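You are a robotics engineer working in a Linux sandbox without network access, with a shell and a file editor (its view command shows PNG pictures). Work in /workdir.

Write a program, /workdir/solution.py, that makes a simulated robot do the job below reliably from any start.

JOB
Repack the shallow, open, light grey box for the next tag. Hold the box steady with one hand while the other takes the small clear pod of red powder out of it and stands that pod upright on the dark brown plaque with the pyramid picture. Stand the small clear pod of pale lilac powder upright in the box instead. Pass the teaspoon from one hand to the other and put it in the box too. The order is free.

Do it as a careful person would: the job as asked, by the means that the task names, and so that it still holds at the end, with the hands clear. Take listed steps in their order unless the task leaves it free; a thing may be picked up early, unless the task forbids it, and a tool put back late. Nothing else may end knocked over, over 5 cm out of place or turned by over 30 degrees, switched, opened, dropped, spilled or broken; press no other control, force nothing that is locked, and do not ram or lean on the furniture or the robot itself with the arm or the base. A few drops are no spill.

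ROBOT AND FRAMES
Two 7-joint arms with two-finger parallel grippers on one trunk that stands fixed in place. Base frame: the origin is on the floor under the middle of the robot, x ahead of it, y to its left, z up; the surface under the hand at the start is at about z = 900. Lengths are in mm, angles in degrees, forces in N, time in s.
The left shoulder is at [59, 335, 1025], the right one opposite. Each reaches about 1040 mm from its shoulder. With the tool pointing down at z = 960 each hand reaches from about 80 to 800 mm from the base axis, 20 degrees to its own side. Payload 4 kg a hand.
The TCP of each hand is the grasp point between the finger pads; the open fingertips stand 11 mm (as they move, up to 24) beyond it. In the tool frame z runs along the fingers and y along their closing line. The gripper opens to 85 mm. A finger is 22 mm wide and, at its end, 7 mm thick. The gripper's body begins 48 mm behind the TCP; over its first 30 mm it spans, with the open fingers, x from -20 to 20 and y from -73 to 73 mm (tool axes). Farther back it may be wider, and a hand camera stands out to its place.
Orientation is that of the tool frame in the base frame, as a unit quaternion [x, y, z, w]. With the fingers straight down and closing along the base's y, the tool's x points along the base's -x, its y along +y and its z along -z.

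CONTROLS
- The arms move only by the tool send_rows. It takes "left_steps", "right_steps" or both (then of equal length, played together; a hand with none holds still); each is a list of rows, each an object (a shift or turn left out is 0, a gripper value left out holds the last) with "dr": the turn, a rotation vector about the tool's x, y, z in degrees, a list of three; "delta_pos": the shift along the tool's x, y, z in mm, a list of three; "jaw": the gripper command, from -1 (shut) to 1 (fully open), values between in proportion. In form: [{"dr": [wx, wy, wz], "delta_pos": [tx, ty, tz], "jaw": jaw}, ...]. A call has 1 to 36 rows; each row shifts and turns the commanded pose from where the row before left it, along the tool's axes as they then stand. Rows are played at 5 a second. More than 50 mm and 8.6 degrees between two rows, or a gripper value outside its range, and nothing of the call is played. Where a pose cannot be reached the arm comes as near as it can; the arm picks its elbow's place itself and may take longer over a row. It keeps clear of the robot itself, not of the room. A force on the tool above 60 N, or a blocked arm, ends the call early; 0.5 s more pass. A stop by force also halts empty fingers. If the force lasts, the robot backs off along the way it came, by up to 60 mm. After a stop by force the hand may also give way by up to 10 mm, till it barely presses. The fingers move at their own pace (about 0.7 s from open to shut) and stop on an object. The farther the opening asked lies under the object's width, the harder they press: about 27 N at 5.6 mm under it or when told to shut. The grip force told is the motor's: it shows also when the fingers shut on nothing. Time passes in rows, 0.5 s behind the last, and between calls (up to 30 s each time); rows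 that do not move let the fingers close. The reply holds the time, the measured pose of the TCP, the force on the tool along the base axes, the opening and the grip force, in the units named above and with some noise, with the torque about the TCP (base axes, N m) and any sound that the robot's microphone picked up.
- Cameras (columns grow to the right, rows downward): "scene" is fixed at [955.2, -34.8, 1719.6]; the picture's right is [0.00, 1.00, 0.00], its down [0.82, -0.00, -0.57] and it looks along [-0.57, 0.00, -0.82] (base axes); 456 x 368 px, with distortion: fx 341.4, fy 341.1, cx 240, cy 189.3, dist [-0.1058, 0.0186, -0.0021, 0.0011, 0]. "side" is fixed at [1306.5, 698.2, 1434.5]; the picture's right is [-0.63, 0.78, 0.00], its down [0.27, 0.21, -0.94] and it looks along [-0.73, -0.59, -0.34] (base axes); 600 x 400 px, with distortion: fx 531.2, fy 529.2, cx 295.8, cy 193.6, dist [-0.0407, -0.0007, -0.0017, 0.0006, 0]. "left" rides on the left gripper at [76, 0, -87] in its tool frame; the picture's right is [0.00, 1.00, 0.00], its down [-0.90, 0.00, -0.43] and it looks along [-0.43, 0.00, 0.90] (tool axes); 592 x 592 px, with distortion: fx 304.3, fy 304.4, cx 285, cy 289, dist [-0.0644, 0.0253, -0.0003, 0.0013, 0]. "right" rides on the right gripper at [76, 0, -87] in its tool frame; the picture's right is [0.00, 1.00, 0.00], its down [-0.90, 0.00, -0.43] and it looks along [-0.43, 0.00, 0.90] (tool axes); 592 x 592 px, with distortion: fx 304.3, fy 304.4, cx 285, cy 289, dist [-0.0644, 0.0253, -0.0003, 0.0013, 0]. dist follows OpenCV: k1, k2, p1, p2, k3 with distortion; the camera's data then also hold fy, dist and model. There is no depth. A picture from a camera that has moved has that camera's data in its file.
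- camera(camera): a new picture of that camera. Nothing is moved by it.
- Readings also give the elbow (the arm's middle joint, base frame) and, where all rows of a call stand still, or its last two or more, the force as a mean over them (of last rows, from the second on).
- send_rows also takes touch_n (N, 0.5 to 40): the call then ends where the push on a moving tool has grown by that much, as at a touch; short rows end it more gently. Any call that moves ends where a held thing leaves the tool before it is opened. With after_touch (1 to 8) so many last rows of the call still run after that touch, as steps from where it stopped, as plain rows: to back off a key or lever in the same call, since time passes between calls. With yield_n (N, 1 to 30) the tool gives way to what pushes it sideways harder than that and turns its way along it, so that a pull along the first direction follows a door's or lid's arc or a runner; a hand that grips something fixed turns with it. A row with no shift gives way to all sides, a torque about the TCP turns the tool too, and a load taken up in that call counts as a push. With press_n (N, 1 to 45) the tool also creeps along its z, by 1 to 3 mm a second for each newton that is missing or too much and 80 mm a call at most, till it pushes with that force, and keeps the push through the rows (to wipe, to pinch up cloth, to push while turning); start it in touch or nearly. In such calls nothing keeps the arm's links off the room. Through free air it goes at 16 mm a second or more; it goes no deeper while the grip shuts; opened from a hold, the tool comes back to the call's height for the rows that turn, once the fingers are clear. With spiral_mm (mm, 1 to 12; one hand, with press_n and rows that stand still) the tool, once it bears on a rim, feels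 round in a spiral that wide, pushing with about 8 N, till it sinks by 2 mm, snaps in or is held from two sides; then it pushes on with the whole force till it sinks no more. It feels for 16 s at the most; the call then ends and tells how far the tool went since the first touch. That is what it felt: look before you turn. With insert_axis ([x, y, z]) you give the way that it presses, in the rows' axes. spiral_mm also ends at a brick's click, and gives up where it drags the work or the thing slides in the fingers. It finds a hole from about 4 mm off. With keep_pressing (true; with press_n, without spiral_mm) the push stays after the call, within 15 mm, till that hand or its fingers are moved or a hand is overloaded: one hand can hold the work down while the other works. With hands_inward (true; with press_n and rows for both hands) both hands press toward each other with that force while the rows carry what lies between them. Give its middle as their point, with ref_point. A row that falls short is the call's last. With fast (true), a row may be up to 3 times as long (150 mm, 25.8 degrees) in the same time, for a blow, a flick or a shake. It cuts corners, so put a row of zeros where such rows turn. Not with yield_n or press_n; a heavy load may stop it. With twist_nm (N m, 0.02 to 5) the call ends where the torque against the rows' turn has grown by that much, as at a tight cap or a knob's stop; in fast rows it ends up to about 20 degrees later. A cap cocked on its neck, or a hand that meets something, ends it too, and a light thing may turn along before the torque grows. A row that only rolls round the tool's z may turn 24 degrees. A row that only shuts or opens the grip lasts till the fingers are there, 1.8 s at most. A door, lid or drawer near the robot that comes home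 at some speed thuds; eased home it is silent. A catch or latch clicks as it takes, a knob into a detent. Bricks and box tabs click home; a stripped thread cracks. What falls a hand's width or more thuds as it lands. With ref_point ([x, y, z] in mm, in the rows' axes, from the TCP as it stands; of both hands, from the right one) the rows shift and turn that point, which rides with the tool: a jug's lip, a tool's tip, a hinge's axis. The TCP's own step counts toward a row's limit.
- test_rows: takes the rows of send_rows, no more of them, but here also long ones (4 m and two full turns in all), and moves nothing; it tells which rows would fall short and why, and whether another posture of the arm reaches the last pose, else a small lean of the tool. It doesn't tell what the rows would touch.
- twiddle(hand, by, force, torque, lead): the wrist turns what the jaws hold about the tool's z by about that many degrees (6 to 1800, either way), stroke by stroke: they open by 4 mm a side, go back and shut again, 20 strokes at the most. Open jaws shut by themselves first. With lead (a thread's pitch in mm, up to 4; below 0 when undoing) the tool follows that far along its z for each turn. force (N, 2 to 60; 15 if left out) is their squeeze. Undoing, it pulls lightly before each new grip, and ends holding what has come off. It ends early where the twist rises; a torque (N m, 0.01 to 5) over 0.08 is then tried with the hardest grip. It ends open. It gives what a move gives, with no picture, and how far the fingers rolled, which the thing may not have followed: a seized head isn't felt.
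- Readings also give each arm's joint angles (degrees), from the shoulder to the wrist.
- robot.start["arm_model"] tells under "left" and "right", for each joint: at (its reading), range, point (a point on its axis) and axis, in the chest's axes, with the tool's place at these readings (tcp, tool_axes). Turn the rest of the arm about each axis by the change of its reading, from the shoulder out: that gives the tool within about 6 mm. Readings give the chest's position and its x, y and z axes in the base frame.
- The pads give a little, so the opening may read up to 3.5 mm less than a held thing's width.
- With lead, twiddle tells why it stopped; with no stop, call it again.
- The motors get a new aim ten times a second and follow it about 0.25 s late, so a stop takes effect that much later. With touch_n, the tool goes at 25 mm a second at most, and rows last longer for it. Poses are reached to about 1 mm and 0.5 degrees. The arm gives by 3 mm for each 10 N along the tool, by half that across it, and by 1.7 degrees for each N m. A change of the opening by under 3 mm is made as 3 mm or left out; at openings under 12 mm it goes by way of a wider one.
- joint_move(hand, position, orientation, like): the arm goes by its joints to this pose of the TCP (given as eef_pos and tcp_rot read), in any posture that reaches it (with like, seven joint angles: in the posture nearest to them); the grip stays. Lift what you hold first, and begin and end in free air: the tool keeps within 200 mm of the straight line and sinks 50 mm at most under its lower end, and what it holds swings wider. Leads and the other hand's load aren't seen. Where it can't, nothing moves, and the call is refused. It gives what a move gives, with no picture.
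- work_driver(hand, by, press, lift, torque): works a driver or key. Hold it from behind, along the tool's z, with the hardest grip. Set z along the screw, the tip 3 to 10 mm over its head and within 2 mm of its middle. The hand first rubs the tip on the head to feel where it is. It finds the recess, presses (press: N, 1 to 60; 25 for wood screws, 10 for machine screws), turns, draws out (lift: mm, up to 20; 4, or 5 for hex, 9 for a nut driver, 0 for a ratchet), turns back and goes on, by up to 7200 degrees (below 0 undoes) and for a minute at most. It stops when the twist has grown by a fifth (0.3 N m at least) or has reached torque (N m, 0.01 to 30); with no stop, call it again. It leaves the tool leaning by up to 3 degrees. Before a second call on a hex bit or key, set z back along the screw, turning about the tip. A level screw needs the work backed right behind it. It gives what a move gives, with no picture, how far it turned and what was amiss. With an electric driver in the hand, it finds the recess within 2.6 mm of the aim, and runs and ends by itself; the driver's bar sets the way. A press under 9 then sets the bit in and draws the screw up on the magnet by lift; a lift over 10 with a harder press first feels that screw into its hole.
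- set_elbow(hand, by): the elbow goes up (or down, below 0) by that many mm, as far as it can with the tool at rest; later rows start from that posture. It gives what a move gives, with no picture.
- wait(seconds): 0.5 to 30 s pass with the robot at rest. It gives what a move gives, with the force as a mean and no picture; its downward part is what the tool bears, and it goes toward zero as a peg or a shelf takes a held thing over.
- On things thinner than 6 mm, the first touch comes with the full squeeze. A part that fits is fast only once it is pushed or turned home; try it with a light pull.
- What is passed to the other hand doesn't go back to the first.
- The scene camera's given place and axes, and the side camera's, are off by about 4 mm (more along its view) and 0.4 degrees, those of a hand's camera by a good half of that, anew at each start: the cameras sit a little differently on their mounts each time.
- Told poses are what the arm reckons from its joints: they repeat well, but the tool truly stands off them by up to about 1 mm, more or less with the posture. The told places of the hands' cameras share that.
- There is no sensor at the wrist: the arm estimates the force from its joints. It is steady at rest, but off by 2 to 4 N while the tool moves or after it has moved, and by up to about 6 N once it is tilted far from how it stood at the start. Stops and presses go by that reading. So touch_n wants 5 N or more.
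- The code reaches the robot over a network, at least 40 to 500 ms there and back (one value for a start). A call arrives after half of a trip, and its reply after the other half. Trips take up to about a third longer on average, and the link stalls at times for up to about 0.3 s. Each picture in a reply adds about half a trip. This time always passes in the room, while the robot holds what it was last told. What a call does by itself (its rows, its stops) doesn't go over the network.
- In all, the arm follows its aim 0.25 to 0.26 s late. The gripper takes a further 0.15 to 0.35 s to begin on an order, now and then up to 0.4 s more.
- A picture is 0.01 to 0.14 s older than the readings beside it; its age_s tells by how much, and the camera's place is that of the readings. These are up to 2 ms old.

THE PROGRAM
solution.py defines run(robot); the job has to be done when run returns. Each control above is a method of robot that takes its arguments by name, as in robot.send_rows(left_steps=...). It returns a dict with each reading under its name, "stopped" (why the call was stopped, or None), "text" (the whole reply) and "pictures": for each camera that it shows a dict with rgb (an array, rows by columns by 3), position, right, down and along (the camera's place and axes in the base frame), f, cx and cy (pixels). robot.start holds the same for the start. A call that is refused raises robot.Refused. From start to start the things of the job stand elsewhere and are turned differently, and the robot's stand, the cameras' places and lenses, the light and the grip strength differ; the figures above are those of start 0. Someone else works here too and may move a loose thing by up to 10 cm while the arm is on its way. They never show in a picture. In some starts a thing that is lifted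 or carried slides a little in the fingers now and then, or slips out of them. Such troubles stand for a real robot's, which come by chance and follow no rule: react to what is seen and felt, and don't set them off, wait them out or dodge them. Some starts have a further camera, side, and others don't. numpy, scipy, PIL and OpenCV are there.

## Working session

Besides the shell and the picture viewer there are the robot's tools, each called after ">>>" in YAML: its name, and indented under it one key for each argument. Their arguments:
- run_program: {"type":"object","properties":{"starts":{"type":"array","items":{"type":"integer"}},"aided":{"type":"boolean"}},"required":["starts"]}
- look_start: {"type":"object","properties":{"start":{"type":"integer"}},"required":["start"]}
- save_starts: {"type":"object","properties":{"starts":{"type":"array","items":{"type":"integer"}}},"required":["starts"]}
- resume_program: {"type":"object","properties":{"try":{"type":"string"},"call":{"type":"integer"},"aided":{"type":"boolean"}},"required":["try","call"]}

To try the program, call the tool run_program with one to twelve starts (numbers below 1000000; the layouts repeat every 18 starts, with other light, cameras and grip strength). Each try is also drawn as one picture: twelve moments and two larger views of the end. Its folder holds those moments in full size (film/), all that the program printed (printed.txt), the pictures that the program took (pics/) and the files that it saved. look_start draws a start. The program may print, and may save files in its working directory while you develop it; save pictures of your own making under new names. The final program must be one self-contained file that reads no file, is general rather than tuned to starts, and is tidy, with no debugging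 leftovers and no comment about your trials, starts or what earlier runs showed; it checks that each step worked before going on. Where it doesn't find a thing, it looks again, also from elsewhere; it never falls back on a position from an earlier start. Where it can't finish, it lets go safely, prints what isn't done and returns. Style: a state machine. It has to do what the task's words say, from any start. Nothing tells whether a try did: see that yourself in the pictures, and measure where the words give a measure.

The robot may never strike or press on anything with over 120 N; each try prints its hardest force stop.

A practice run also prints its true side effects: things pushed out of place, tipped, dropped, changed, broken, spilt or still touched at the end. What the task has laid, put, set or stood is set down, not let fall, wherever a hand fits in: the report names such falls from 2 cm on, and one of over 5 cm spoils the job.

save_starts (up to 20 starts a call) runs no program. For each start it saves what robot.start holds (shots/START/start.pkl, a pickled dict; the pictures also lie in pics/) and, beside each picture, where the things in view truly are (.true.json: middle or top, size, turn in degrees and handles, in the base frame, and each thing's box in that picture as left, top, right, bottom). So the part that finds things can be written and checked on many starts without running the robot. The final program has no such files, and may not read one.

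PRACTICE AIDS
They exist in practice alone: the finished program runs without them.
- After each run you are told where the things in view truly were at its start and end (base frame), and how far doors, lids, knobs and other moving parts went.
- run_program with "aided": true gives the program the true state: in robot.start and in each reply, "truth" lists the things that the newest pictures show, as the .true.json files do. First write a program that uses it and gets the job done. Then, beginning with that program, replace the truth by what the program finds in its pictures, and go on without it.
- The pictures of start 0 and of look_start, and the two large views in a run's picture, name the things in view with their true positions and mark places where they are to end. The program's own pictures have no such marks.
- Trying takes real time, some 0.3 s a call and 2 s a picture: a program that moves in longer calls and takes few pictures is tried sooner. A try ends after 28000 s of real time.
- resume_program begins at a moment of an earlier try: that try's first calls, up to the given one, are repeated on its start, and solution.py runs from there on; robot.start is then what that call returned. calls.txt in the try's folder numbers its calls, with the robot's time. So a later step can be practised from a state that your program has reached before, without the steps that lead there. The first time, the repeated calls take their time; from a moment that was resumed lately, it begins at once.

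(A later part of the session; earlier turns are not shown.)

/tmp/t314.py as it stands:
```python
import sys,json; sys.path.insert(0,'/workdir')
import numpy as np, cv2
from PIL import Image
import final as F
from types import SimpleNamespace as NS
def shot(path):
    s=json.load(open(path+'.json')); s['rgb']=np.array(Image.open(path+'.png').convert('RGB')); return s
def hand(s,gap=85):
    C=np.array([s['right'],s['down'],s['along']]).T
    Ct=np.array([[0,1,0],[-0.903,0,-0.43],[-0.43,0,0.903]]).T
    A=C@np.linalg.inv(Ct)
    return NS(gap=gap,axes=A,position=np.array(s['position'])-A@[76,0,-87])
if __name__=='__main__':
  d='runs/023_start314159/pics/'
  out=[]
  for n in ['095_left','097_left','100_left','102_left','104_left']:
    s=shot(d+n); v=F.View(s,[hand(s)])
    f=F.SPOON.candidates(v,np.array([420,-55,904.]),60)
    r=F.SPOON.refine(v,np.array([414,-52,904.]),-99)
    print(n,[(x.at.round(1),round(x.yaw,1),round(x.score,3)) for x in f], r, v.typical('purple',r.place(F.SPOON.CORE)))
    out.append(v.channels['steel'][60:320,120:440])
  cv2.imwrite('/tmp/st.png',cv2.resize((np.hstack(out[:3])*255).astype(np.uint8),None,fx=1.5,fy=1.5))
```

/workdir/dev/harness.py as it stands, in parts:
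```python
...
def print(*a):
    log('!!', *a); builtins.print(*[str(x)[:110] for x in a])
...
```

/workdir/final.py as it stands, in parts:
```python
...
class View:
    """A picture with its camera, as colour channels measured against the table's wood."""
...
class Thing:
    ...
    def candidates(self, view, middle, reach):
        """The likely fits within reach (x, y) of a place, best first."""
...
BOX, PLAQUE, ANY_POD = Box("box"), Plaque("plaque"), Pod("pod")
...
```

>>> run_program:
  starts: [730001,730002,730003,730004,730005,730006,730007,730008,730009,730010,730011,730012]

```text
start 730001: the program ran to its end; ended at 160 s after 108 calls; force stops 0; side effects: none; picture: runs/028_start730001/film.png
truly, at the start (base frame, mm): powder tray middle [450.0, -110.0, 911.0], turned -90.0 degrees; red powder jar middle [450.0, -80.0, 918.0], turned -90.0 degrees; rust plaque middle [456.0, 305.0, 907.0], turned 18.0 degrees; lilac powder jar middle [815.0, 42.0, 914.0], turned 160.0 degrees; powder tray top [450.0, -110.0, 904.0], turned -90.0 degrees; teaspoon middle [497.0, -289.0, 907.0], turned -36.0 degrees; red powder lid middle [450.0, -80.0, 929.0], turned -90.0 degrees; gear stencil middle [638.0, 118.0, 901.0], its own corners [[617.0, 245.0, 902.0], [597.0, -4.0, 900.0], [659.0, -9.0, 901.0], [679.0, 240.0, 902.0]], 100% lying open; word stencil middle [734.0, 146.0, 901.0], its own corners [[642.0, 229.0, 901.0], [648.0, 57.0, 900.0], [826.0, 64.0, 900.0], [820.0, 236.0, 901.0]], 100% lying open; wave stencil middle [669.0, 4.0, 900.0], its own corners [[651.0, 60.0, 901.0], [647.0, -50.0, 900.0], [687.0, -51.0, 900.0], [691.0, 59.0, 901.0]], 100% lying open; long board middle [675.0, -180.0, 903.0], turned -90.0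 degrees; wooden rubbing stick middle [645.0, 493.0, 902.0], turned -142.0 degrees
truly, at the end (base frame, mm): powder tray middle [449.0, -111.0, 911.0], turned -90.0 degrees; red powder jar middle [459.0, 305.0, 928.0], turned -90.0 degrees; rust plaque middle [456.0, 305.0, 907.0], turned 18.0 degrees; lilac powder jar middle [471.0, -128.0, 918.0], turned 161.0 degrees; powder tray top [449.0, -111.0, 904.0], turned -90.0 degrees; teaspoon middle [415.0, -110.0, 911.0], turned -96.0 degrees; red powder lid middle [459.0, 305.0, 939.0], turned -90.0 degrees; heat tool switch middle [650.0, -425.0, 961.0], slid to 0.0 (shut 0.0, open 12.0); heat tool middle [615.0, -425.0, 928.0], turned -90.0 degrees; lilac powder lid middle [471.0, -128.0, 929.0], turned 161.0 degrees; wooden rubbing stick middle [645.0, 493.0, 902.0], turned -142.0 degrees; rub-on transfer sheet middle [596.0, 689.0, 901.0], its own corners [[474.0, 729.0, 900.0], [518.0, 587.0, 901.0], [718.0, 649.0, 902.0], [675.0, 790.0, 900.0]], 100% lying open; frosted table mat middle [740.0, 441.0, 901.0], turned -90.0 degrees; brown craft sheet middle [742.0, 439.0, 901.0], its own corners [[593.0, 639.0, 901.0], [592.0, 239.0, 901.0], [891.0, 238.0, 901.0], [892.0, 638.0, 901.0]], 100% lying open; long board middle [675.0, -180.0, 903.0], turned -90.0 degrees
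truly, parts that move: heat tool switch slides from 0 (shut) to 12 (open) mm: 0 at the start, 0 to 0 on the way, 0 at the end
TAKE_SPOON: stopped in row 4 (right hand): the held thing left the tool; the commanded pose is now the measured one

start 730002: the program ran to its end; ended at 161 s after 96 calls; force stops 0; side effects: none; picture: runs/028_start730002/film.png
truly, at the start (base frame, mm): powder tray middle [500.0, -110.0, 911.0], turned -90.0 degrees; red powder jar middle [500.0, -80.0, 918.0], turned -90.0 degrees; rust plaque middle [510.0, 120.0, 907.0], turned -105.0 degrees; lilac powder jar middle [865.0, 42.0, 914.0], turned 160.0 degrees; powder tray top [500.0, -110.0, 904.0], turned -90.0 degrees; teaspoon middle [657.0, -306.0, 907.0], turned 93.0 degrees; red powder lid middle [500.0, -80.0, 929.0], turned -90.0 degrees; long board middle [725.0, -180.0, 903.0], turned -90.0 degrees; heat tool middle [665.0, -425.0, 928.0], turned -90.0 degrees; heat tool switch middle [700.0, -425.0, 961.0], slid to 0.0 (shut 0.0, open 12.0); wave stencil middle [719.0, 4.0, 900.0], its own corners [[701.0, 60.0, 901.0], [697.0, -50.0, 900.0], [737.0, -51.0, 900.0], [741.0, 59.0, 901.0]], 100% lying open; gear stencil middle [688.0, 118.0, 901.0], its own corners [[667.0, 245.0, 902.0], [647.0, -4.0, 900.0], [709.0, -9.0, 901.0], [729.0, 240.0, 902.0]], 100% lying open; remedy word stamp middle [820.0, -168.0, 912.0], turned -103.0 degrees
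truly, at the end (base frame, mm): powder tray middle [501.0, -109.0, 911.0], turned -91.0 degrees; red powder jar middle [514.0, 120.0, 928.0], turned -90.0 degrees; rust plaque middle [510.0, 120.0, 907.0], turned -105.0 degrees; lilac powder jar middle [522.0, -127.0, 918.0], turned 159.0 degrees; powder tray top [501.0, -109.0, 904.0], turned -91.0 degrees; teaspoon middle [473.0, -109.0, 911.0], turned -90.0 degrees; heat tool middle [665.0, -425.0, 928.0], turned -90.0 degrees; heat tool switch middle [700.0, -425.0, 961.0], slid to 0.0 (shut 0.0, open 12.0); red powder lid middle [513.0, 120.0, 939.0], turned -90.0 degrees; lilac powder lid middle [522.0, -127.0, 929.0], turned 159.0 degrees; wooden rubbing stick middle [695.0, 493.0, 902.0], turned -142.0 degrees
truly, parts that move: heat tool switch slides from 0 (shut) to 12 (open) mm: 0 at the start, 0 to 0 on the way, 0 at the end

start 730003: the program ran to its end; ended at 147 s after 99 calls; force stops 0; side effects: none; picture: runs/028_start730003/film.png
truly, at the start (base frame, mm): powder tray middle [400.0, -160.0, 911.0], turned -90.0 degrees; red powder jar middle [400.0, -130.0, 918.0], turned -90.0 degrees; rust plaque middle [442.0, 76.0, 907.0], turned -19.0 degrees; lilac powder jar middle [765.0, -8.0, 914.0], turned 160.0 degrees; powder tray top [400.0, -160.0, 904.0], turned -90.0 degrees; teaspoon middle [392.0, -404.0, 907.0], turned 88.0 degrees; red powder lid middle [400.0, -130.0, 929.0], turned -90.0 degrees; gear stencil middle [588.0, 68.0, 901.0], its own corners [[567.0, 195.0, 902.0], [547.0, -54.0, 900.0], [609.0, -59.0, 901.0], [629.0, 190.0, 902.0]], 100% lying open; long board middle [625.0, -230.0, 903.0], turned -90.0 degrees; heat tool switch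 middle [600.0, -475.0, 961.0], slid to 0.0 (shut 0.0, open 12.0); heat tool middle [565.0, -475.0, 928.0], turned -90.0 degrees; wave stencil middle [619.0, -46.0, 900.0], its own corners [[601.0, 10.0, 901.0], [597.0, -100.0, 900.0], [637.0, -101.0, 900.0], [641.0, 9.0, 901.0]], 100% lying open; word stencil middle [684.0, 96.0, 901.0], its own corners [[592.0, 179.0, 901.0], [598.0, 7.0, 900.0], [776.0, 14.0, 900.0], [770.0, 186.0, 901.0]], 100% lying open; remedy word stamp middle [720.0, -218.0, 912.0], turned -103.0 degrees; blue art tile middle [688.0, -43.0, 902.0], turned -105.0 degrees
truly, at the end (base frame, mm): powder tray middle [400.0, -162.0, 911.0], turned -90.0 degrees; red powder jar middle [442.0, 74.0, 928.0], turned -90.0 degrees; rust plaque middle [442.0, 76.0, 907.0], turned -19.0 degrees; lilac powder jar middle [421.0, -181.0, 918.0], turned 160.0 degrees; powder tray top [400.0, -162.0, 904.0], turned -90.0 degrees; teaspoon middle [372.0, -159.0, 911.0], turned -91.0 degrees; heat tool switch middle [600.0, -475.0, 961.0], slid to 0.0 (shut 0.0, open 12.0); heat tool middle [565.0, -475.0, 928.0], turned -90.0 degrees; lilac powder lid middle [421.0, -181.0, 929.0], turned 160.0 degrees; wooden rubbing stick middle [595.0, 443.0, 902.0], turned -142.0 degrees; rub-on transfer sheet middle [546.0, 639.0, 901.0], its own corners [[424.0, 679.0, 900.0], [468.0, 537.0, 901.0], [668.0, 599.0, 902.0], [625.0, 740.0, 900.0]], 100% lying open; long board middle [625.0, -230.0, 903.0], turned -90.0 degrees; red powder lid middle [441.0, 74.0, 939.0], turned -90.0 degrees; frosted table mat middle [690.0, 391.0, 901.0], turned -90.0 degrees; brown craft sheet middle [692.0, 389.0, 901.0], its own corners [[543.0, 589.0, 901.0], [542.0, 189.0, 901.0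], [841.0, 188.0, 901.0], [842.0, 588.0, 901.0]], 100% lying open; painted tag middle [719.0, 515.0, 903.0], turned -100.0 degrees
truly, parts that move: heat tool switch slides from 0 (shut) to 12 (open) mm: 0 at the start, 0 to 0 on the way, 0 at the end

start 730004: the program ran to its end; ended at 145 s after 97 calls; force stops 0; side effects: none; picture: runs/028_start730004/film.png
truly, at the start (base frame, mm): powder tray middle [450.0, -110.0, 911.0], turned -90.0 degrees; red powder jar middle [450.0, -80.0, 918.0], turned -90.0 degrees; rust plaque middle [468.0, 114.0, 907.0], turned -93.0 degrees; lilac powder jar middle [815.0, 42.0, 914.0], turned 160.0 degrees; powder tray top [450.0, -110.0, 904.0], turned -90.0 degrees; teaspoon middle [504.0, -288.0, 907.0], turned -7.0 degrees; red powder lid middle [450.0, -80.0, 929.0], turned -90.0 degrees; long board middle [675.0, -180.0, 903.0], turned -90.0 degrees; gear stencil middle [638.0, 118.0, 901.0], its own corners [[617.0, 245.0, 902.0], [597.0, -4.0, 900.0], [659.0, -9.0, 901.0], [679.0, 240.0, 902.0]], 100% lying open; heat tool switch middle [650.0, -425.0, 961.0], slid to 0.0 (shut 0.0, open 12.0); heat tool middle [615.0, -425.0, 928.0], turned -90.0 degrees; wave stencil middle [669.0, 4.0, 900.0], its own corners [[651.0, 60.0, 901.0], [647.0, -50.0, 900.0], [687.0, -51.0, 900.0], [691.0, 59.0, 901.0]], 100% lying open; remedy word stamp middle [770.0, -168.0, 912.0], turned -103.0 degrees; blue art tile middle [738.0, 7.0, 902.0], turned -105.0 degrees
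truly, at the end (base frame, mm): powder tray middle [449.0, -112.0, 911.0], turned -90.0 degrees; red powder jar middle [468.0, 113.0, 928.0], turned -91.0 degrees; rust plaque middle [468.0, 114.0, 907.0], turned -93.0 degrees; lilac powder jar middle [470.0, -132.0, 918.0], turned 160.0 degrees; powder tray top [449.0, -112.0, 904.0], turned -90.0 degrees; teaspoon middle [421.0, -110.0, 911.0], turned -90.0 degrees; heat tool switch middle [650.0, -425.0, 961.0], slid to 0.0 (shut 0.0, open 12.0); heat tool middle [615.0, -425.0, 928.0], turned -90.0 degrees; lilac powder lid middle [470.0, -132.0, 929.0], turned 160.0 degrees; red powder lid middle [468.0, 113.0, 939.0], turned -91.0 degrees; wooden rubbing stick middle [645.0, 492.0, 902.0], turned -142.0 degrees; rub-on transfer sheet middle [596.0, 689.0, 901.0], its own corners [[474.0, 729.0, 900.0], [518.0, 587.0, 901.0], [718.0, 649.0, 902.0], [675.0, 790.0, 900.0]], 100% lying open; frosted table mat middle [740.0, 441.0, 901.0], turned -90.0 degrees; brown craft sheet middle [742.0, 438.0, 901.0], its own corners [[593.0, 639.0, 901.0], [592.0, 239.0, 901.0], [891.0, 238.0, 901.0], [892.0, 638.0, 901.0]], 100% lying open; long board middle [675.0, -180.0, 903.0], turned -90.0 degrees
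truly, parts that move: heat tool switch slides from 0 (shut) to 12 (open) mm: 0 at the start, 0 to 0 on the way, 0 at the end

start 730005: the program ran to its end; ended at 151 s after 97 calls; force stops 0; side effects: none; picture: runs/028_start730005/film.png
truly, at the start (base frame, mm): powder tray middle [500.0, -60.0, 911.0], turned -90.0 degrees; red powder jar middle [500.0, -30.0, 918.0], turned -90.0 degrees; rust plaque middle [517.0, 248.0, 907.0], turned -172.0 degrees; lilac powder jar middle [865.0, 92.0, 914.0], turned 160.0 degrees; powder tray top [500.0, -60.0, 904.0], turned -90.0 degrees; teaspoon middle [431.0, -286.0, 907.0], turned -150.0 degrees; red powder lid middle [500.0, -30.0, 929.0], turned -90.0 degrees; long board middle [725.0, -130.0, 903.0], turned -90.0 degrees; heat tool middle [665.0, -375.0, 928.0], turned -90.0 degrees; heat tool switch middle [700.0, -375.0, 961.0], slid to 0.0 (shut 0.0, open 12.0); wave stencil middle [719.0, 54.0, 900.0], its own corners [[701.0, 110.0, 901.0], [697.0, 0.0, 900.0], [737.0, -1.0, 900.0], [741.0, 109.0, 901.0]], 100% lying open
truly, at the end (base frame, mm): powder tray middle [500.0, -64.0, 911.0], turned -90.0 degrees; red powder jar middle [518.0, 247.0, 928.0], turned -90.0 degrees; rust plaque middle [517.0, 248.0, 907.0], turned -172.0 degrees; lilac powder jar middle [520.0, -82.0, 918.0], turned 156.0 degrees; powder tray top [500.0, -64.0, 904.0], turned -90.0 degrees; teaspoon middle [472.0, -62.0, 911.0], turned -89.0 degrees; red powder lid middle [518.0, 247.0, 939.0], turned -90.0 degrees; heat tool middle [665.0, -375.0, 928.0], turned -90.0 degrees; heat tool switch middle [700.0, -375.0, 961.0], slid to 0.0 (shut 0.0, open 12.0); lilac powder lid middle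 [520.0, -82.0, 929.0], turned 156.0 degrees; wooden rubbing stick middle [695.0, 542.0, 902.0], turned -142.0 degrees
truly, parts that move: heat tool switch slides from 0 (shut) to 12 (open) mm: 0 at the start, 0 to 0 on the way, 0 at the end

start 730006: the program ran to its end; ended at 161 s after 98 calls; force stops 0; side effects: none; picture: runs/028_start730006/film.png
truly, at the start (base frame, mm): powder tray middle [450.0, -110.0, 911.0], turned -90.0 degrees; red powder jar middle [450.0, -80.0, 918.0], turned -90.0 degrees; rust plaque middle [492.0, 133.0, 907.0], turned -47.0 degrees; lilac powder jar middle [815.0, 42.0, 914.0], turned 160.0 degrees; powder tray top [450.0, -110.0, 904.0], turned -90.0 degrees; teaspoon middle [448.0, -433.0, 907.0], turned 97.0 degrees; red powder lid middle [450.0, -80.0, 929.0], turned -90.0 degrees; gear stencil middle [638.0, 118.0, 901.0], its own corners [[617.0, 245.0, 902.0], [597.0, -4.0, 900.0], [659.0, -9.0, 901.0], [679.0, 240.0, 902.0]], 100% lying open; wave stencil middle [669.0, 4.0, 900.0], its own corners [[651.0, 60.0, 901.0], [647.0, -50.0, 900.0], [687.0, -51.0, 900.0], [691.0, 59.0, 901.0]], 100% lying open; word stencil middle [734.0, 146.0, 901.0], its own corners [[642.0, 229.0, 901.0], [649.0, 57.0, 900.0], [826.0, 64.0, 900.0], [820.0, 236.0, 901.0]], 100% lying open; blue art tile middle [738.0, 7.0, 902.0], turned -105.0 degrees; lilac powder lid middle [815.0, 42.0, 925.0], turned 160.0 degrees; long board middle [675.0, -180.0, 903.0], turned -90.0 degrees
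truly, at the end (base frame, mm): powder tray middle [449.0, -110.0, 911.0], turned -90.0 degrees; red powder jar middle [491.0, 132.0, 928.0], turned -90.0 degrees; rust plaque middle [492.0, 133.0, 907.0], turned -47.0 degrees; lilac powder jar middle [472.0, -133.0, 918.0], turned 159.0 degrees; powder tray top [449.0, -110.0, 904.0], turned -90.0 degrees; teaspoon middle [420.0, -107.0, 911.0], turned -92.0 degrees; heat tool switch middle [650.0, -425.0, 961.0], slid to 0.0 (shut 0.0, open 12.0); heat tool middle [615.0, -425.0, 928.0], turned -90.0 degrees; lilac powder lid middle [472.0, -133.0, 929.0], turned 159.0 degrees; red powder lid middle [491.0, 132.0, 939.0], turned -90.0 degrees; wooden rubbing stick middle [645.0, 492.0, 902.0], turned -142.0 degrees; rub-on transfer sheet middle [596.0, 689.0, 901.0], its own corners [[474.0, 729.0, 900.0], [518.0, 587.0, 901.0], [718.0, 649.0, 902.0], [675.0, 790.0, 900.0]], 100% lying open; frosted table mat middle [740.0, 441.0, 901.0], turned -90.0 degrees; brown craft sheet middle [742.0, 438.0, 901.0], its own corners [[593.0, 639.0, 901.0], [592.0, 239.0, 901.0], [891.0, 238.0, 901.0], [892.0, 638.0, 901.0]], 100% lying open; long board middle [675.0, -180.0, 903.0], turned -90.0 degrees
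truly, parts that move: heat tool switch slides from 0 (shut) to 12 (open) mm: 0 at the start, 0 to 0 on the way, 0 at the end

start 730007: the program ran to its end; ended at 158 s after 94 calls; force stops 0; side effects: none; picture: runs/028_start730007/film.png
truly, at the start (base frame, mm): powder tray middle [450.0, -110.0, 911.0], turned -90.0 degrees; red powder jar middle [450.0, -80.0, 918.0], turned -90.0 degrees; rust plaque middle [457.0, 298.0, 907.0], turned -33.0 degrees; lilac powder jar middle [815.0, 42.0, 914.0], turned 160.0 degrees; powder tray top [450.0, -110.0, 904.0], turned -90.0 degrees; teaspoon middle [411.0, -289.0, 907.0], turned -68.0 degrees; red powder lid middle [450.0, -80.0, 929.0], turned -90.0 degrees; gear stencil middle [638.0, 118.0, 901.0], its own corners [[617.0, 245.0, 902.0], [597.0, -4.0, 900.0], [659.0, -9.0, 901.0], [679.0, 240.0, 902.0]], 100% lying open; long board middle [675.0, -180.0, 903.0], turned -90.0 degrees; wave stencil middle [669.0, 4.0, 900.0], its own corners [[651.0, 60.0, 901.0], [647.0, -50.0, 900.0], [687.0, -51.0, 900.0], [691.0, 59.0, 901.0]], 100% lying open; heat tool middle [615.0, -425.0, 928.0], turned -90.0 degrees; heat tool switch middle [650.0, -425.0, 961.0], slid to 0.0 (shut 0.0, open 12.0); word stencil middle [734.0, 146.0, 901.0], its own corners [[642.0, 229.0, 901.0], [649.0, 57.0, 900.0], [826.0, 64.0, 900.0], [820.0, 236.0, 901.0]], 100% lying open; blue art tile middle [738.0, 7.0, 902.0], turned -105.0 degrees; remedy word stamp middle [770.0, -168.0, 912.0], turned -103.0 degrees; lilac powder lid middle [815.0, 42.0, 925.0], turned 160.0 degrees
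truly, at the end (base frame, mm): powder tray middle [449.0, -113.0, 911.0], turned -90.0 degrees; red powder jar middle [459.0, 298.0, 928.0], turned -90.0 degrees; rust plaque middle [457.0, 298.0, 907.0], turned -33.0 degrees; lilac powder jar middle [471.0, -132.0, 918.0], turned 160.0 degrees; powder tray top [449.0, -113.0, 904.0], turned -90.0 degrees; teaspoon middle [423.0, -111.0, 911.0], turned -91.0 degrees; red powder lid middle [459.0, 298.0, 939.0], turned -90.0 degrees; heat tool switch middle [650.0, -425.0, 961.0], slid to 0.0 (shut 0.0, open 12.0); heat tool middle [615.0, -425.0, 928.0], turned -90.0 degrees; lilac powder lid middle [471.0, -132.0, 929.0], turned 160.0 degrees; wooden rubbing stick middle [645.0, 492.0, 902.0], turned -142.0 degrees; rub-on transfer sheet middle [596.0, 689.0, 901.0], its own corners [[474.0, 729.0, 900.0], [518.0, 587.0, 901.0], [718.0, 649.0, 902.0], [675.0, 790.0, 900.0]], 100% lying open; frosted table mat middle [740.0, 441.0, 901.0], turned -90.0 degrees; brown craft sheet middle [742.0, 438.0, 901.0], its own corners [[593.0, 639.0, 901.0], [592.0, 239.0, 901.0], [891.0, 238.0, 901.0], [892.0, 638.0, 901.0]], 100% lying open; long board middle [675.0, -180.0, 903.0], turned -90.0 degrees
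truly, parts that move: heat tool switch slides from 0 (shut) to 12 (open) mm: 0 at the start, 0 to 0 on the way, 0 at the end

start 730008: the program ran to its end; ended at 191 s after 97 calls; force stops 0; side effects: none; picture: runs/028_start730008/film.png
truly, at the start (base frame, mm): powder tray middle [400.0, -110.0, 911.0], turned -90.0 degrees; red powder jar middle [400.0, -80.0, 918.0], turned -90.0 degrees; rust plaque middle [446.0, 126.0, 907.0], turned -11.0 degrees; lilac powder jar middle [765.0, 42.0, 914.0], turned 160.0 degrees; powder tray top [400.0, -110.0, 904.0], turned -90.0 degrees; teaspoon middle [528.0, -95.0, 907.0], turned 85.0 degrees; red powder lid middle [400.0, -80.0, 929.0], turned -90.0 degrees; gear stencil middle [588.0, 118.0, 901.0], its own corners [[567.0, 245.0, 902.0], [547.0, -4.0, 900.0], [609.0, -9.0, 901.0], [629.0, 240.0, 902.0]], 100% lying open; wave stencil middle [619.0, 4.0, 900.0], its own corners [[601.0, 60.0, 901.0], [597.0, -50.0, 900.0], [637.0, -51.0, 900.0], [641.0, 59.0, 901.0]], 100% lying open; long board middle [625.0, -180.0, 903.0], turned -90.0 degrees; word stencil middle [684.0, 146.0, 901.0], its own corners [[592.0, 229.0, 901.0], [599.0, 57.0, 900.0], [776.0, 64.0, 900.0], [770.0, 236.0, 901.0]], 100% lying open; heat tool switch middle [600.0, -425.0, 961.0], slid to 0.0 (shut 0.0, open 12.0); blue art tile middle [688.0, 7.0, 902.0], turned -105.0 degrees; heat tool middle [565.0, -425.0, 928.0], turned -90.0 degrees
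truly, at the end (base frame, mm): powder tray middle [334.0, -56.0, 911.0], turned -90.0 degrees; red powder jar middle [449.0, 127.0, 928.0], turned -89.0 degrees; rust plaque middle [446.0, 126.0, 907.0], turned -11.0 degrees; lilac powder jar middle [356.0, -73.0, 918.0], turned 160.0 degrees; powder tray top [334.0, -56.0, 904.0], turned -90.0 degrees; teaspoon middle [307.0, -56.0, 911.0], turned -90.0 degrees; heat tool switch middle [600.0, -425.0, 961.0], slid to 0.0 (shut 0.0, open 12.0); heat tool middle [565.0, -425.0, 928.0], turned -90.0 degrees; wooden rubbing stick middle [595.0, 492.0, 902.0], turned -142.0 degrees; red powder lid middle [448.0, 127.0, 939.0], turned -89.0 degrees; lilac powder lid middle [356.0, -73.0, 929.0], turned 160.0 degrees; frosted table mat middle [690.0, 441.0, 901.0], turned -90.0 degrees; brown craft sheet middle [692.0, 438.0, 901.0], its own corners [[543.0, 639.0, 901.0], [542.0, 239.0, 901.0], [841.0, 238.0, 901.0], [842.0, 638.0, 901.0]], 100% lying open; long board middle [625.0, -180.0, 903.0], turned -90.0 degrees; rub-on transfer sheet middle [546.0, 689.0, 901.0], its own corners [[424.0, 729.0, 900.0], [468.0, 587.0, 901.0], [668.0, 649.0, 902.0], [625.0, 790.0, 900.0]], 100% lying open; gear stencil middle [588.0, 118.0, 901.0], its own corners [[567.0, 245.0, 902.0], [547.0, -4.0, 900.0], [609.0, -9.0, 901.0], [629.0, 240.0, 902.0]], 100% lying open
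truly, parts that move: heat tool switch slides from 0 (shut) to 12 (open) mm: 0 at the start, 0 to 0 on the way, 0 at the end

start 730009: the program ran to its end; ended at 153 s after 97 calls; force stops 0; side effects: none; picture: runs/028_start730009/film.png
truly, at the start (base frame, mm): powder tray middle [450.0, -110.0, 911.0], turned -90.0 degrees; red powder jar middle [450.0, -80.0, 918.0], turned -90.0 degrees; rust plaque middle [479.0, 121.0, 907.0], turned -102.0 degrees; lilac powder jar middle [815.0, 42.0, 914.0], turned 160.0 degrees; powder tray top [450.0, -110.0, 904.0], turned -90.0 degrees; teaspoon middle [539.0, -299.0, 907.0], turned -68.0 degrees; red powder lid middle [450.0, -80.0, 929.0], turned -90.0 degrees; gear stencil middle [638.0, 118.0, 901.0], its own corners [[617.0, 245.0, 902.0], [597.0, -4.0, 900.0], [659.0, -9.0, 901.0], [679.0, 240.0, 902.0]], 100% lying open; long board middle [675.0, -180.0, 903.0], turned -90.0 degrees; heat tool middle [615.0, -425.0, 928.0], turned -90.0 degrees; heat tool switch middle [650.0, -425.0, 961.0], slid to 0.0 (shut 0.0, open 12.0); wave stencil middle [669.0, 4.0, 900.0], its own corners [[651.0, 60.0, 901.0], [647.0, -50.0, 900.0], [687.0, -51.0, 900.0], [691.0, 59.0, 901.0]], 100% lying open; word stencil middle [734.0, 146.0, 901.0], its own corners [[642.0, 229.0, 901.0], [649.0, 57.0, 900.0], [826.0, 64.0, 900.0], [820.0, 236.0, 901.0]], 100% lying open; remedy word stamp middle [770.0, -168.0, 912.0], turned -103.0 degrees; blue art tile middle [738.0, 7.0, 902.0], turned -105.0 degrees; wooden rubbing stick middle [645.0, 492.0, 902.0], turned -142.0 degrees
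truly, at the end (base frame, mm): powder tray middle [449.0, -114.0, 911.0], turned -89.0 degrees; red powder jar middle [480.0, 119.0, 928.0], turned -90.0 degrees; rust plaque middle [479.0, 121.0, 907.0], turned -102.0 degrees; lilac powder jar middle [472.0, -134.0, 918.0], turned 160.0 degrees; powder tray top [449.0, -114.0, 904.0], turned -89.0 degrees; teaspoon middle [423.0, -112.0, 911.0], turned -89.0 degrees; heat tool switch middle [650.0, -425.0, 961.0], slid to 0.0 (shut 0.0, open 12.0); heat tool middle [615.0, -425.0, 928.0], turned -90.0 degrees; lilac powder lid middle [472.0, -134.0, 929.0], turned 160.0 degrees; red powder lid middle [480.0, 119.0, 939.0], turned -90.0 degrees; wooden rubbing stick middle [645.0, 492.0, 902.0], turned -142.0 degrees; rub-on transfer sheet middle [596.0, 689.0, 901.0], its own corners [[474.0, 729.0, 900.0], [518.0, 587.0, 901.0], [718.0, 649.0, 902.0], [675.0, 790.0, 900.0]], 100% lying open; frosted table mat middle [740.0, 441.0, 901.0], turned -90.0 degrees; brown craft sheet middle [742.0, 438.0, 901.0], its own corners [[593.0, 639.0, 901.0], [592.0, 239.0, 901.0], [891.0, 238.0, 901.0], [892.0, 638.0, 901.0]], 100% lying open; long board middle [675.0, -180.0, 903.0], turned -90.0 degrees
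truly, parts that move: heat tool switch slides from 0 (shut) to 12 (open) mm: 0 at the start, 0 to 0 on the way, 0 at the end

start 730010: the program ran to its end; ended at 173 s after 96 calls; force stops 0; side effects: none; picture: runs/028_start730010/film.png
truly, at the start (base frame, mm): powder tray middle [450.0, -110.0, 911.0], turned -90.0 degrees; red powder jar middle [450.0, -80.0, 918.0], turned -90.0 degrees; rust plaque middle [498.0, 128.0, 907.0], turned 146.0 degrees; lilac powder jar middle [815.0, 42.0, 914.0], turned 160.0 degrees; powder tray top [450.0, -110.0, 904.0], turned -90.0 degrees; teaspoon middle [547.0, -316.0, 907.0], turned -25.0 degrees; red powder lid middle [450.0, -80.0, 929.0], turned -90.0 degrees; gear stencil middle [638.0, 118.0, 901.0], its own corners [[617.0, 245.0, 902.0], [597.0, -4.0, 900.0], [659.0, -9.0, 901.0], [679.0, 240.0, 902.0]], 100% lying open; wave stencil middle [669.0, 4.0, 900.0], its own corners [[651.0, 60.0, 901.0], [647.0, -50.0, 900.0], [687.0, -51.0, 900.0], [691.0, 59.0, 901.0]], 100% lying open; word stencil middle [734.0, 146.0, 901.0], its own corners [[642.0, 229.0, 901.0], [649.0, 57.0, 900.0], [826.0, 64.0, 900.0], [820.0, 236.0, 901.0]], 100% lying open; blue art tile middle [738.0, 7.0, 902.0], turned -105.0 degrees; lilac powder lid middle [815.0, 42.0, 925.0], turned 160.0 degrees; long board middle [675.0, -180.0, 903.0], turned -90.0 degrees
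truly, at the end (base frame, mm): powder tray middle [365.0, -124.0, 911.0], turned -93.0 degrees; red powder jar middle [495.0, 128.0, 928.0], turned -90.0 degrees; rust plaque middle [498.0, 128.0, 907.0], turned 146.0 degrees; lilac powder jar middle [384.0, -143.0, 918.0], turned 157.0 degrees; powder tray top [365.0, -124.0, 904.0], turned -93.0 degrees; teaspoon middle [339.0, -122.0, 911.0], turned -94.0 degrees; heat tool switch middle [650.0, -425.0, 961.0], slid to 0.0 (shut 0.0, open 12.0); heat tool middle [615.0, -425.0, 928.0], turned -90.0 degrees; lilac powder lid middle [384.0, -143.0, 929.0], turned 157.0 degrees; red powder lid middle [495.0, 128.0, 939.0], turned -90.0 degrees; wooden rubbing stick middle [645.0, 492.0, 902.0], turned -142.0 degrees; rub-on transfer sheet middle [596.0, 689.0, 901.0], its own corners [[474.0, 729.0, 900.0], [518.0, 587.0, 901.0], [718.0, 649.0, 902.0], [675.0, 790.0, 900.0]], 100% lying open; frosted table mat middle [740.0, 441.0, 901.0], turned -90.0 degrees; brown craft sheet middle [742.0, 438.0, 901.0], its own corners [[593.0, 639.0, 901.0], [592.0, 239.0, 901.0], [891.0, 238.0, 901.0], [892.0, 638.0, 901.0]], 100% lying open; long board middle [675.0, -180.0, 903.0], turned -90.0 degrees
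truly, parts that move: heat tool switch slides from 0 (shut) to 12 (open) mm: 0 at the start, 0 to 0 on the way, 0 at the end

start 730011: the program ran to its end; ended at 144 s after 97 calls; force stops 0; side effects: none; picture: runs/028_start730011/film.png
truly, at the start (base frame, mm): powder tray middle [450.0, -110.0, 911.0], turned -90.0 degrees; red powder jar middle [450.0, -80.0, 918.0], turned -90.0 degrees; rust plaque middle [447.0, 284.0, 907.0], turned 138.0 degrees; lilac powder jar middle [815.0, 42.0, 914.0], turned 160.0 degrees; powder tray top [450.0, -110.0, 904.0], turned -90.0 degrees; teaspoon middle [456.0, -417.0, 907.0], turned 92.0 degrees; red powder lid middle [450.0, -80.0, 929.0], turned -90.0 degrees; gear stencil middle [638.0, 118.0, 901.0], its own corners [[617.0, 245.0, 902.0], [597.0, -4.0, 900.0], [659.0, -9.0, 901.0], [679.0, 240.0, 902.0]], 100% lying open; wave stencil middle [669.0, 4.0, 900.0], its own corners [[651.0, 60.0, 901.0], [647.0, -50.0, 900.0], [687.0, -51.0, 900.0], [691.0, 59.0, 901.0]], 100% lying open; word stencil middle [734.0, 146.0, 901.0], its own corners [[642.0, 229.0, 901.0], [648.0, 57.0, 900.0], [826.0, 64.0, 900.0], [820.0, 236.0, 901.0]], 100% lying open; blue art tile middle [738.0, 7.0, 902.0], turned -105.0 degrees; lilac powder lid middle [815.0, 42.0, 925.0], turned 160.0 degrees
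truly, at the end (base frame, mm): powder tray middle [449.0, -114.0, 911.0], turned -89.0 degrees; red powder jar middle [445.0, 284.0, 928.0], turned -91.0 degrees; rust plaque middle [447.0, 284.0, 907.0], turned 138.0 degrees; lilac powder jar middle [470.0, -135.0, 918.0], turned 159.0 degrees; powder tray top [449.0, -114.0, 904.0], turned -89.0 degrees; teaspoon middle [423.0, -114.0, 911.0], turned -90.0 degrees; red powder lid middle [445.0, 284.0, 939.0], turned -91.0 degrees; heat tool switch middle [650.0, -425.0, 961.0], slid to 0.0 (shut 0.0, open 12.0); heat tool middle [615.0, -425.0, 928.0], turned -90.0 degrees; lilac powder lid middle [470.0, -135.0, 929.0], turned 159.0 degrees; wooden rubbing stick middle [645.0, 493.0, 902.0], turned -142.0 degrees; rub-on transfer sheet middle [596.0, 689.0, 901.0], its own corners [[474.0, 729.0, 900.0], [518.0, 587.0, 901.0], [718.0, 649.0, 902.0], [675.0, 790.0, 900.0]], 100% lying open; frosted table mat middle [740.0, 441.0, 901.0], turned -90.0 degrees; brown craft sheet middle [742.0, 439.0, 901.0], its own corners [[593.0, 639.0, 901.0], [592.0, 239.0, 901.0], [891.0, 238.0, 901.0], [892.0, 638.0, 901.0]], 100% lying open; long board middle [675.0, -180.0, 903.0], turned -90.0 degrees
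truly, parts that move: heat tool switch slides from 0 (shut) to 12 (open) mm: 0 at the start, 0 to 0 on the way, 0 at the end

start 730012: the program ran to its end; ended at 149 s after 94 calls; force stops 0; side effects: none; picture: runs/028_start730012/film.png
truly, at the start (base frame, mm): powder tray middle [400.0, -160.0, 911.0], turned -90.0 degrees; red powder jar middle [400.0, -130.0, 918.0], turned -90.0 degrees; rust plaque middle [405.0, 159.0, 907.0], turned 36.0 degrees; lilac powder jar middle [765.0, -8.0, 914.0], turned 160.0 degrees; powder tray top [400.0, -160.0, 904.0], turned -90.0 degrees; teaspoon middle [355.0, -388.0, 907.0], turned -31.0 degrees; gear stencil middle [588.0, 68.0, 901.0], its own corners [[567.0, 195.0, 902.0], [547.0, -54.0, 900.0], [609.0, -59.0, 901.0], [629.0, 190.0, 902.0]], 100% lying open; red powder lid middle [400.0, -130.0, 929.0], turned -90.0 degrees; word stencil middle [684.0, 96.0, 901.0], its own corners [[592.0, 179.0, 901.0], [598.0, 7.0, 900.0], [776.0, 14.0, 900.0], [770.0, 186.0, 901.0]], 100% lying open; wave stencil middle [619.0, -46.0, 900.0], its own corners [[601.0, 10.0, 901.0], [597.0, -100.0, 900.0], [637.0, -101.0, 900.0], [641.0, 9.0, 901.0]], 100% lying open; wooden rubbing stick middle [595.0, 443.0, 902.0], turned -142.0 degrees; blue art tile middle [688.0, -43.0, 902.0], turned -105.0 degrees; brown craft sheet middle [692.0, 389.0, 901.0], its own corners [[543.0, 589.0, 901.0], [542.0, 189.0, 901.0], [841.0, 188.0, 901.0], [842.0, 588.0, 901.0]], 100% lying open; frosted table mat middle [690.0, 391.0, 901.0], turned -90.0 degrees; lilac powder lid middle [765.0, -8.0, 925.0], turned 160.0 degrees; long board middle [625.0, -230.0, 903.0], turned -90.0 degrees
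truly, at the end (base frame, mm): powder tray middle [398.0, -157.0, 911.0], turned -89.0 degrees; red powder jar middle [408.0, 160.0, 928.0], turned -90.0 degrees; rust plaque middle [405.0, 159.0, 907.0], turned 36.0 degrees; lilac powder jar middle [421.0, -173.0, 918.0], turned 161.0 degrees; powder tray top [398.0, -157.0, 904.0], turned -89.0 degrees; teaspoon middle [369.0, -155.0, 911.0], turned -90.0 degrees; heat tool switch middle [600.0, -475.0, 961.0], slid to 0.0 (shut 0.0, open 12.0); heat tool middle [565.0, -475.0, 928.0], turned -90.0 degrees; lilac powder lid middle [421.0, -173.0, 929.0], turned 161.0 degrees; red powder lid middle [408.0, 160.0, 939.0], turned -90.0 degrees; wooden rubbing stick middle [595.0, 443.0, 902.0], turned -142.0 degrees; rub-on transfer sheet middle [546.0, 639.0, 901.0], its own corners [[424.0, 679.0, 900.0], [468.0, 537.0, 901.0], [668.0, 599.0, 902.0], [625.0, 740.0, 900.0]], 100% lying open; long board middle [625.0, -230.0, 903.0], turned -90.0 degrees; frosted table mat middle [690.0, 391.0, 901.0], turned -90.0 degrees; brown craft sheet middle [692.0, 389.0, 901.0], its own corners [[543.0, 589.0, 901.0], [542.0, 189.0, 901.0], [841.0, 188.0, 901.0], [842.0, 588.0, 901.0]], 100% lying open; painted tag middle [719.0, 515.0, 903.0], turned -100.0 degrees
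truly, parts that move: heat tool switch slides from 0 (shut) to 12 (open) mm: 0 at the start, 0 to 0 on the way, 0 at the end
```

```bash
cd /workdir && cat > /tmp/track.py <<'E'
import sys,glob,os; sys.path.insert(0,'/workdir'); sys.path.insert(0,'/tmp')
import numpy as np, final as F
from t314 import shot,hand
for d in sys.argv[1:]:
    row=[]
    for p in sorted(glob.glob(d+'/pics/*.png')):
        n=os.path.basename(p)[:-4]
        if n.startswith('000') or 'scene' in n or 'side' in n: continue
        s=shot(p[:-4]); v=F.View(s,[hand(s)])
        b=F.BOX.candidates(v,np.array([420,-100,900.]),130)
        if b and b[0].score>0.6: row.append(f"{n}:{b[0].at[:2].round().astype(int).tolist()}")
    print(d,' '.join(row))
E
python3 /tmp/track.py runs/028_start730008 runs/028_start730010
python3 - <<'E'
from PIL import Image
a=[Image.open(f'/workdir/runs/028_start{n}/film.png').crop((0,0,1280,600)) for n in (730008,730010)]
W=Image.new('RGB',(1280,1200)); W.paste(a[0],(0,0)); W.paste(a[1],(0,600)); W.save('/tmp/two.png')
E
```

```text
runs/028_start730008 005_left:[400, -105] 007_left:[401, -106] 008_right:[403, -113] 011_right:[403, -113] 016_right:[401, -111] 020_left:[402, -115] 025_left:[402, -111] 039_left:[374, -82] 041_left:[373, -82] 047_right:[403, -116] 051_right:[403, -111] 073_right:[334, -62] 084_left:[335, -53] 086_left:[335, -53] 088_left:[335, -52] 111_left:[336, -53] 113_left:[335, -53] 115_left:[334, -53] 117_left:[335, -53]
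runs/028_start730010 005_left:[450, -105] 007_left:[425, -78] 008_right:[449, -110] 011_right:[450, -110] 016_right:[449, -109] 020_left:[450, -114] 037_left:[453, -107] 038_left:[453, -107] 045_right:[448, -112] 068_right:[364, -127] 077_left:[366, -123] 080_left:[367, -123] 082_left:[366, -119] 107_left:[367, -124] 109_left:[367, -123] 111_left:[366, -123] 114_left:[366, -122]
```

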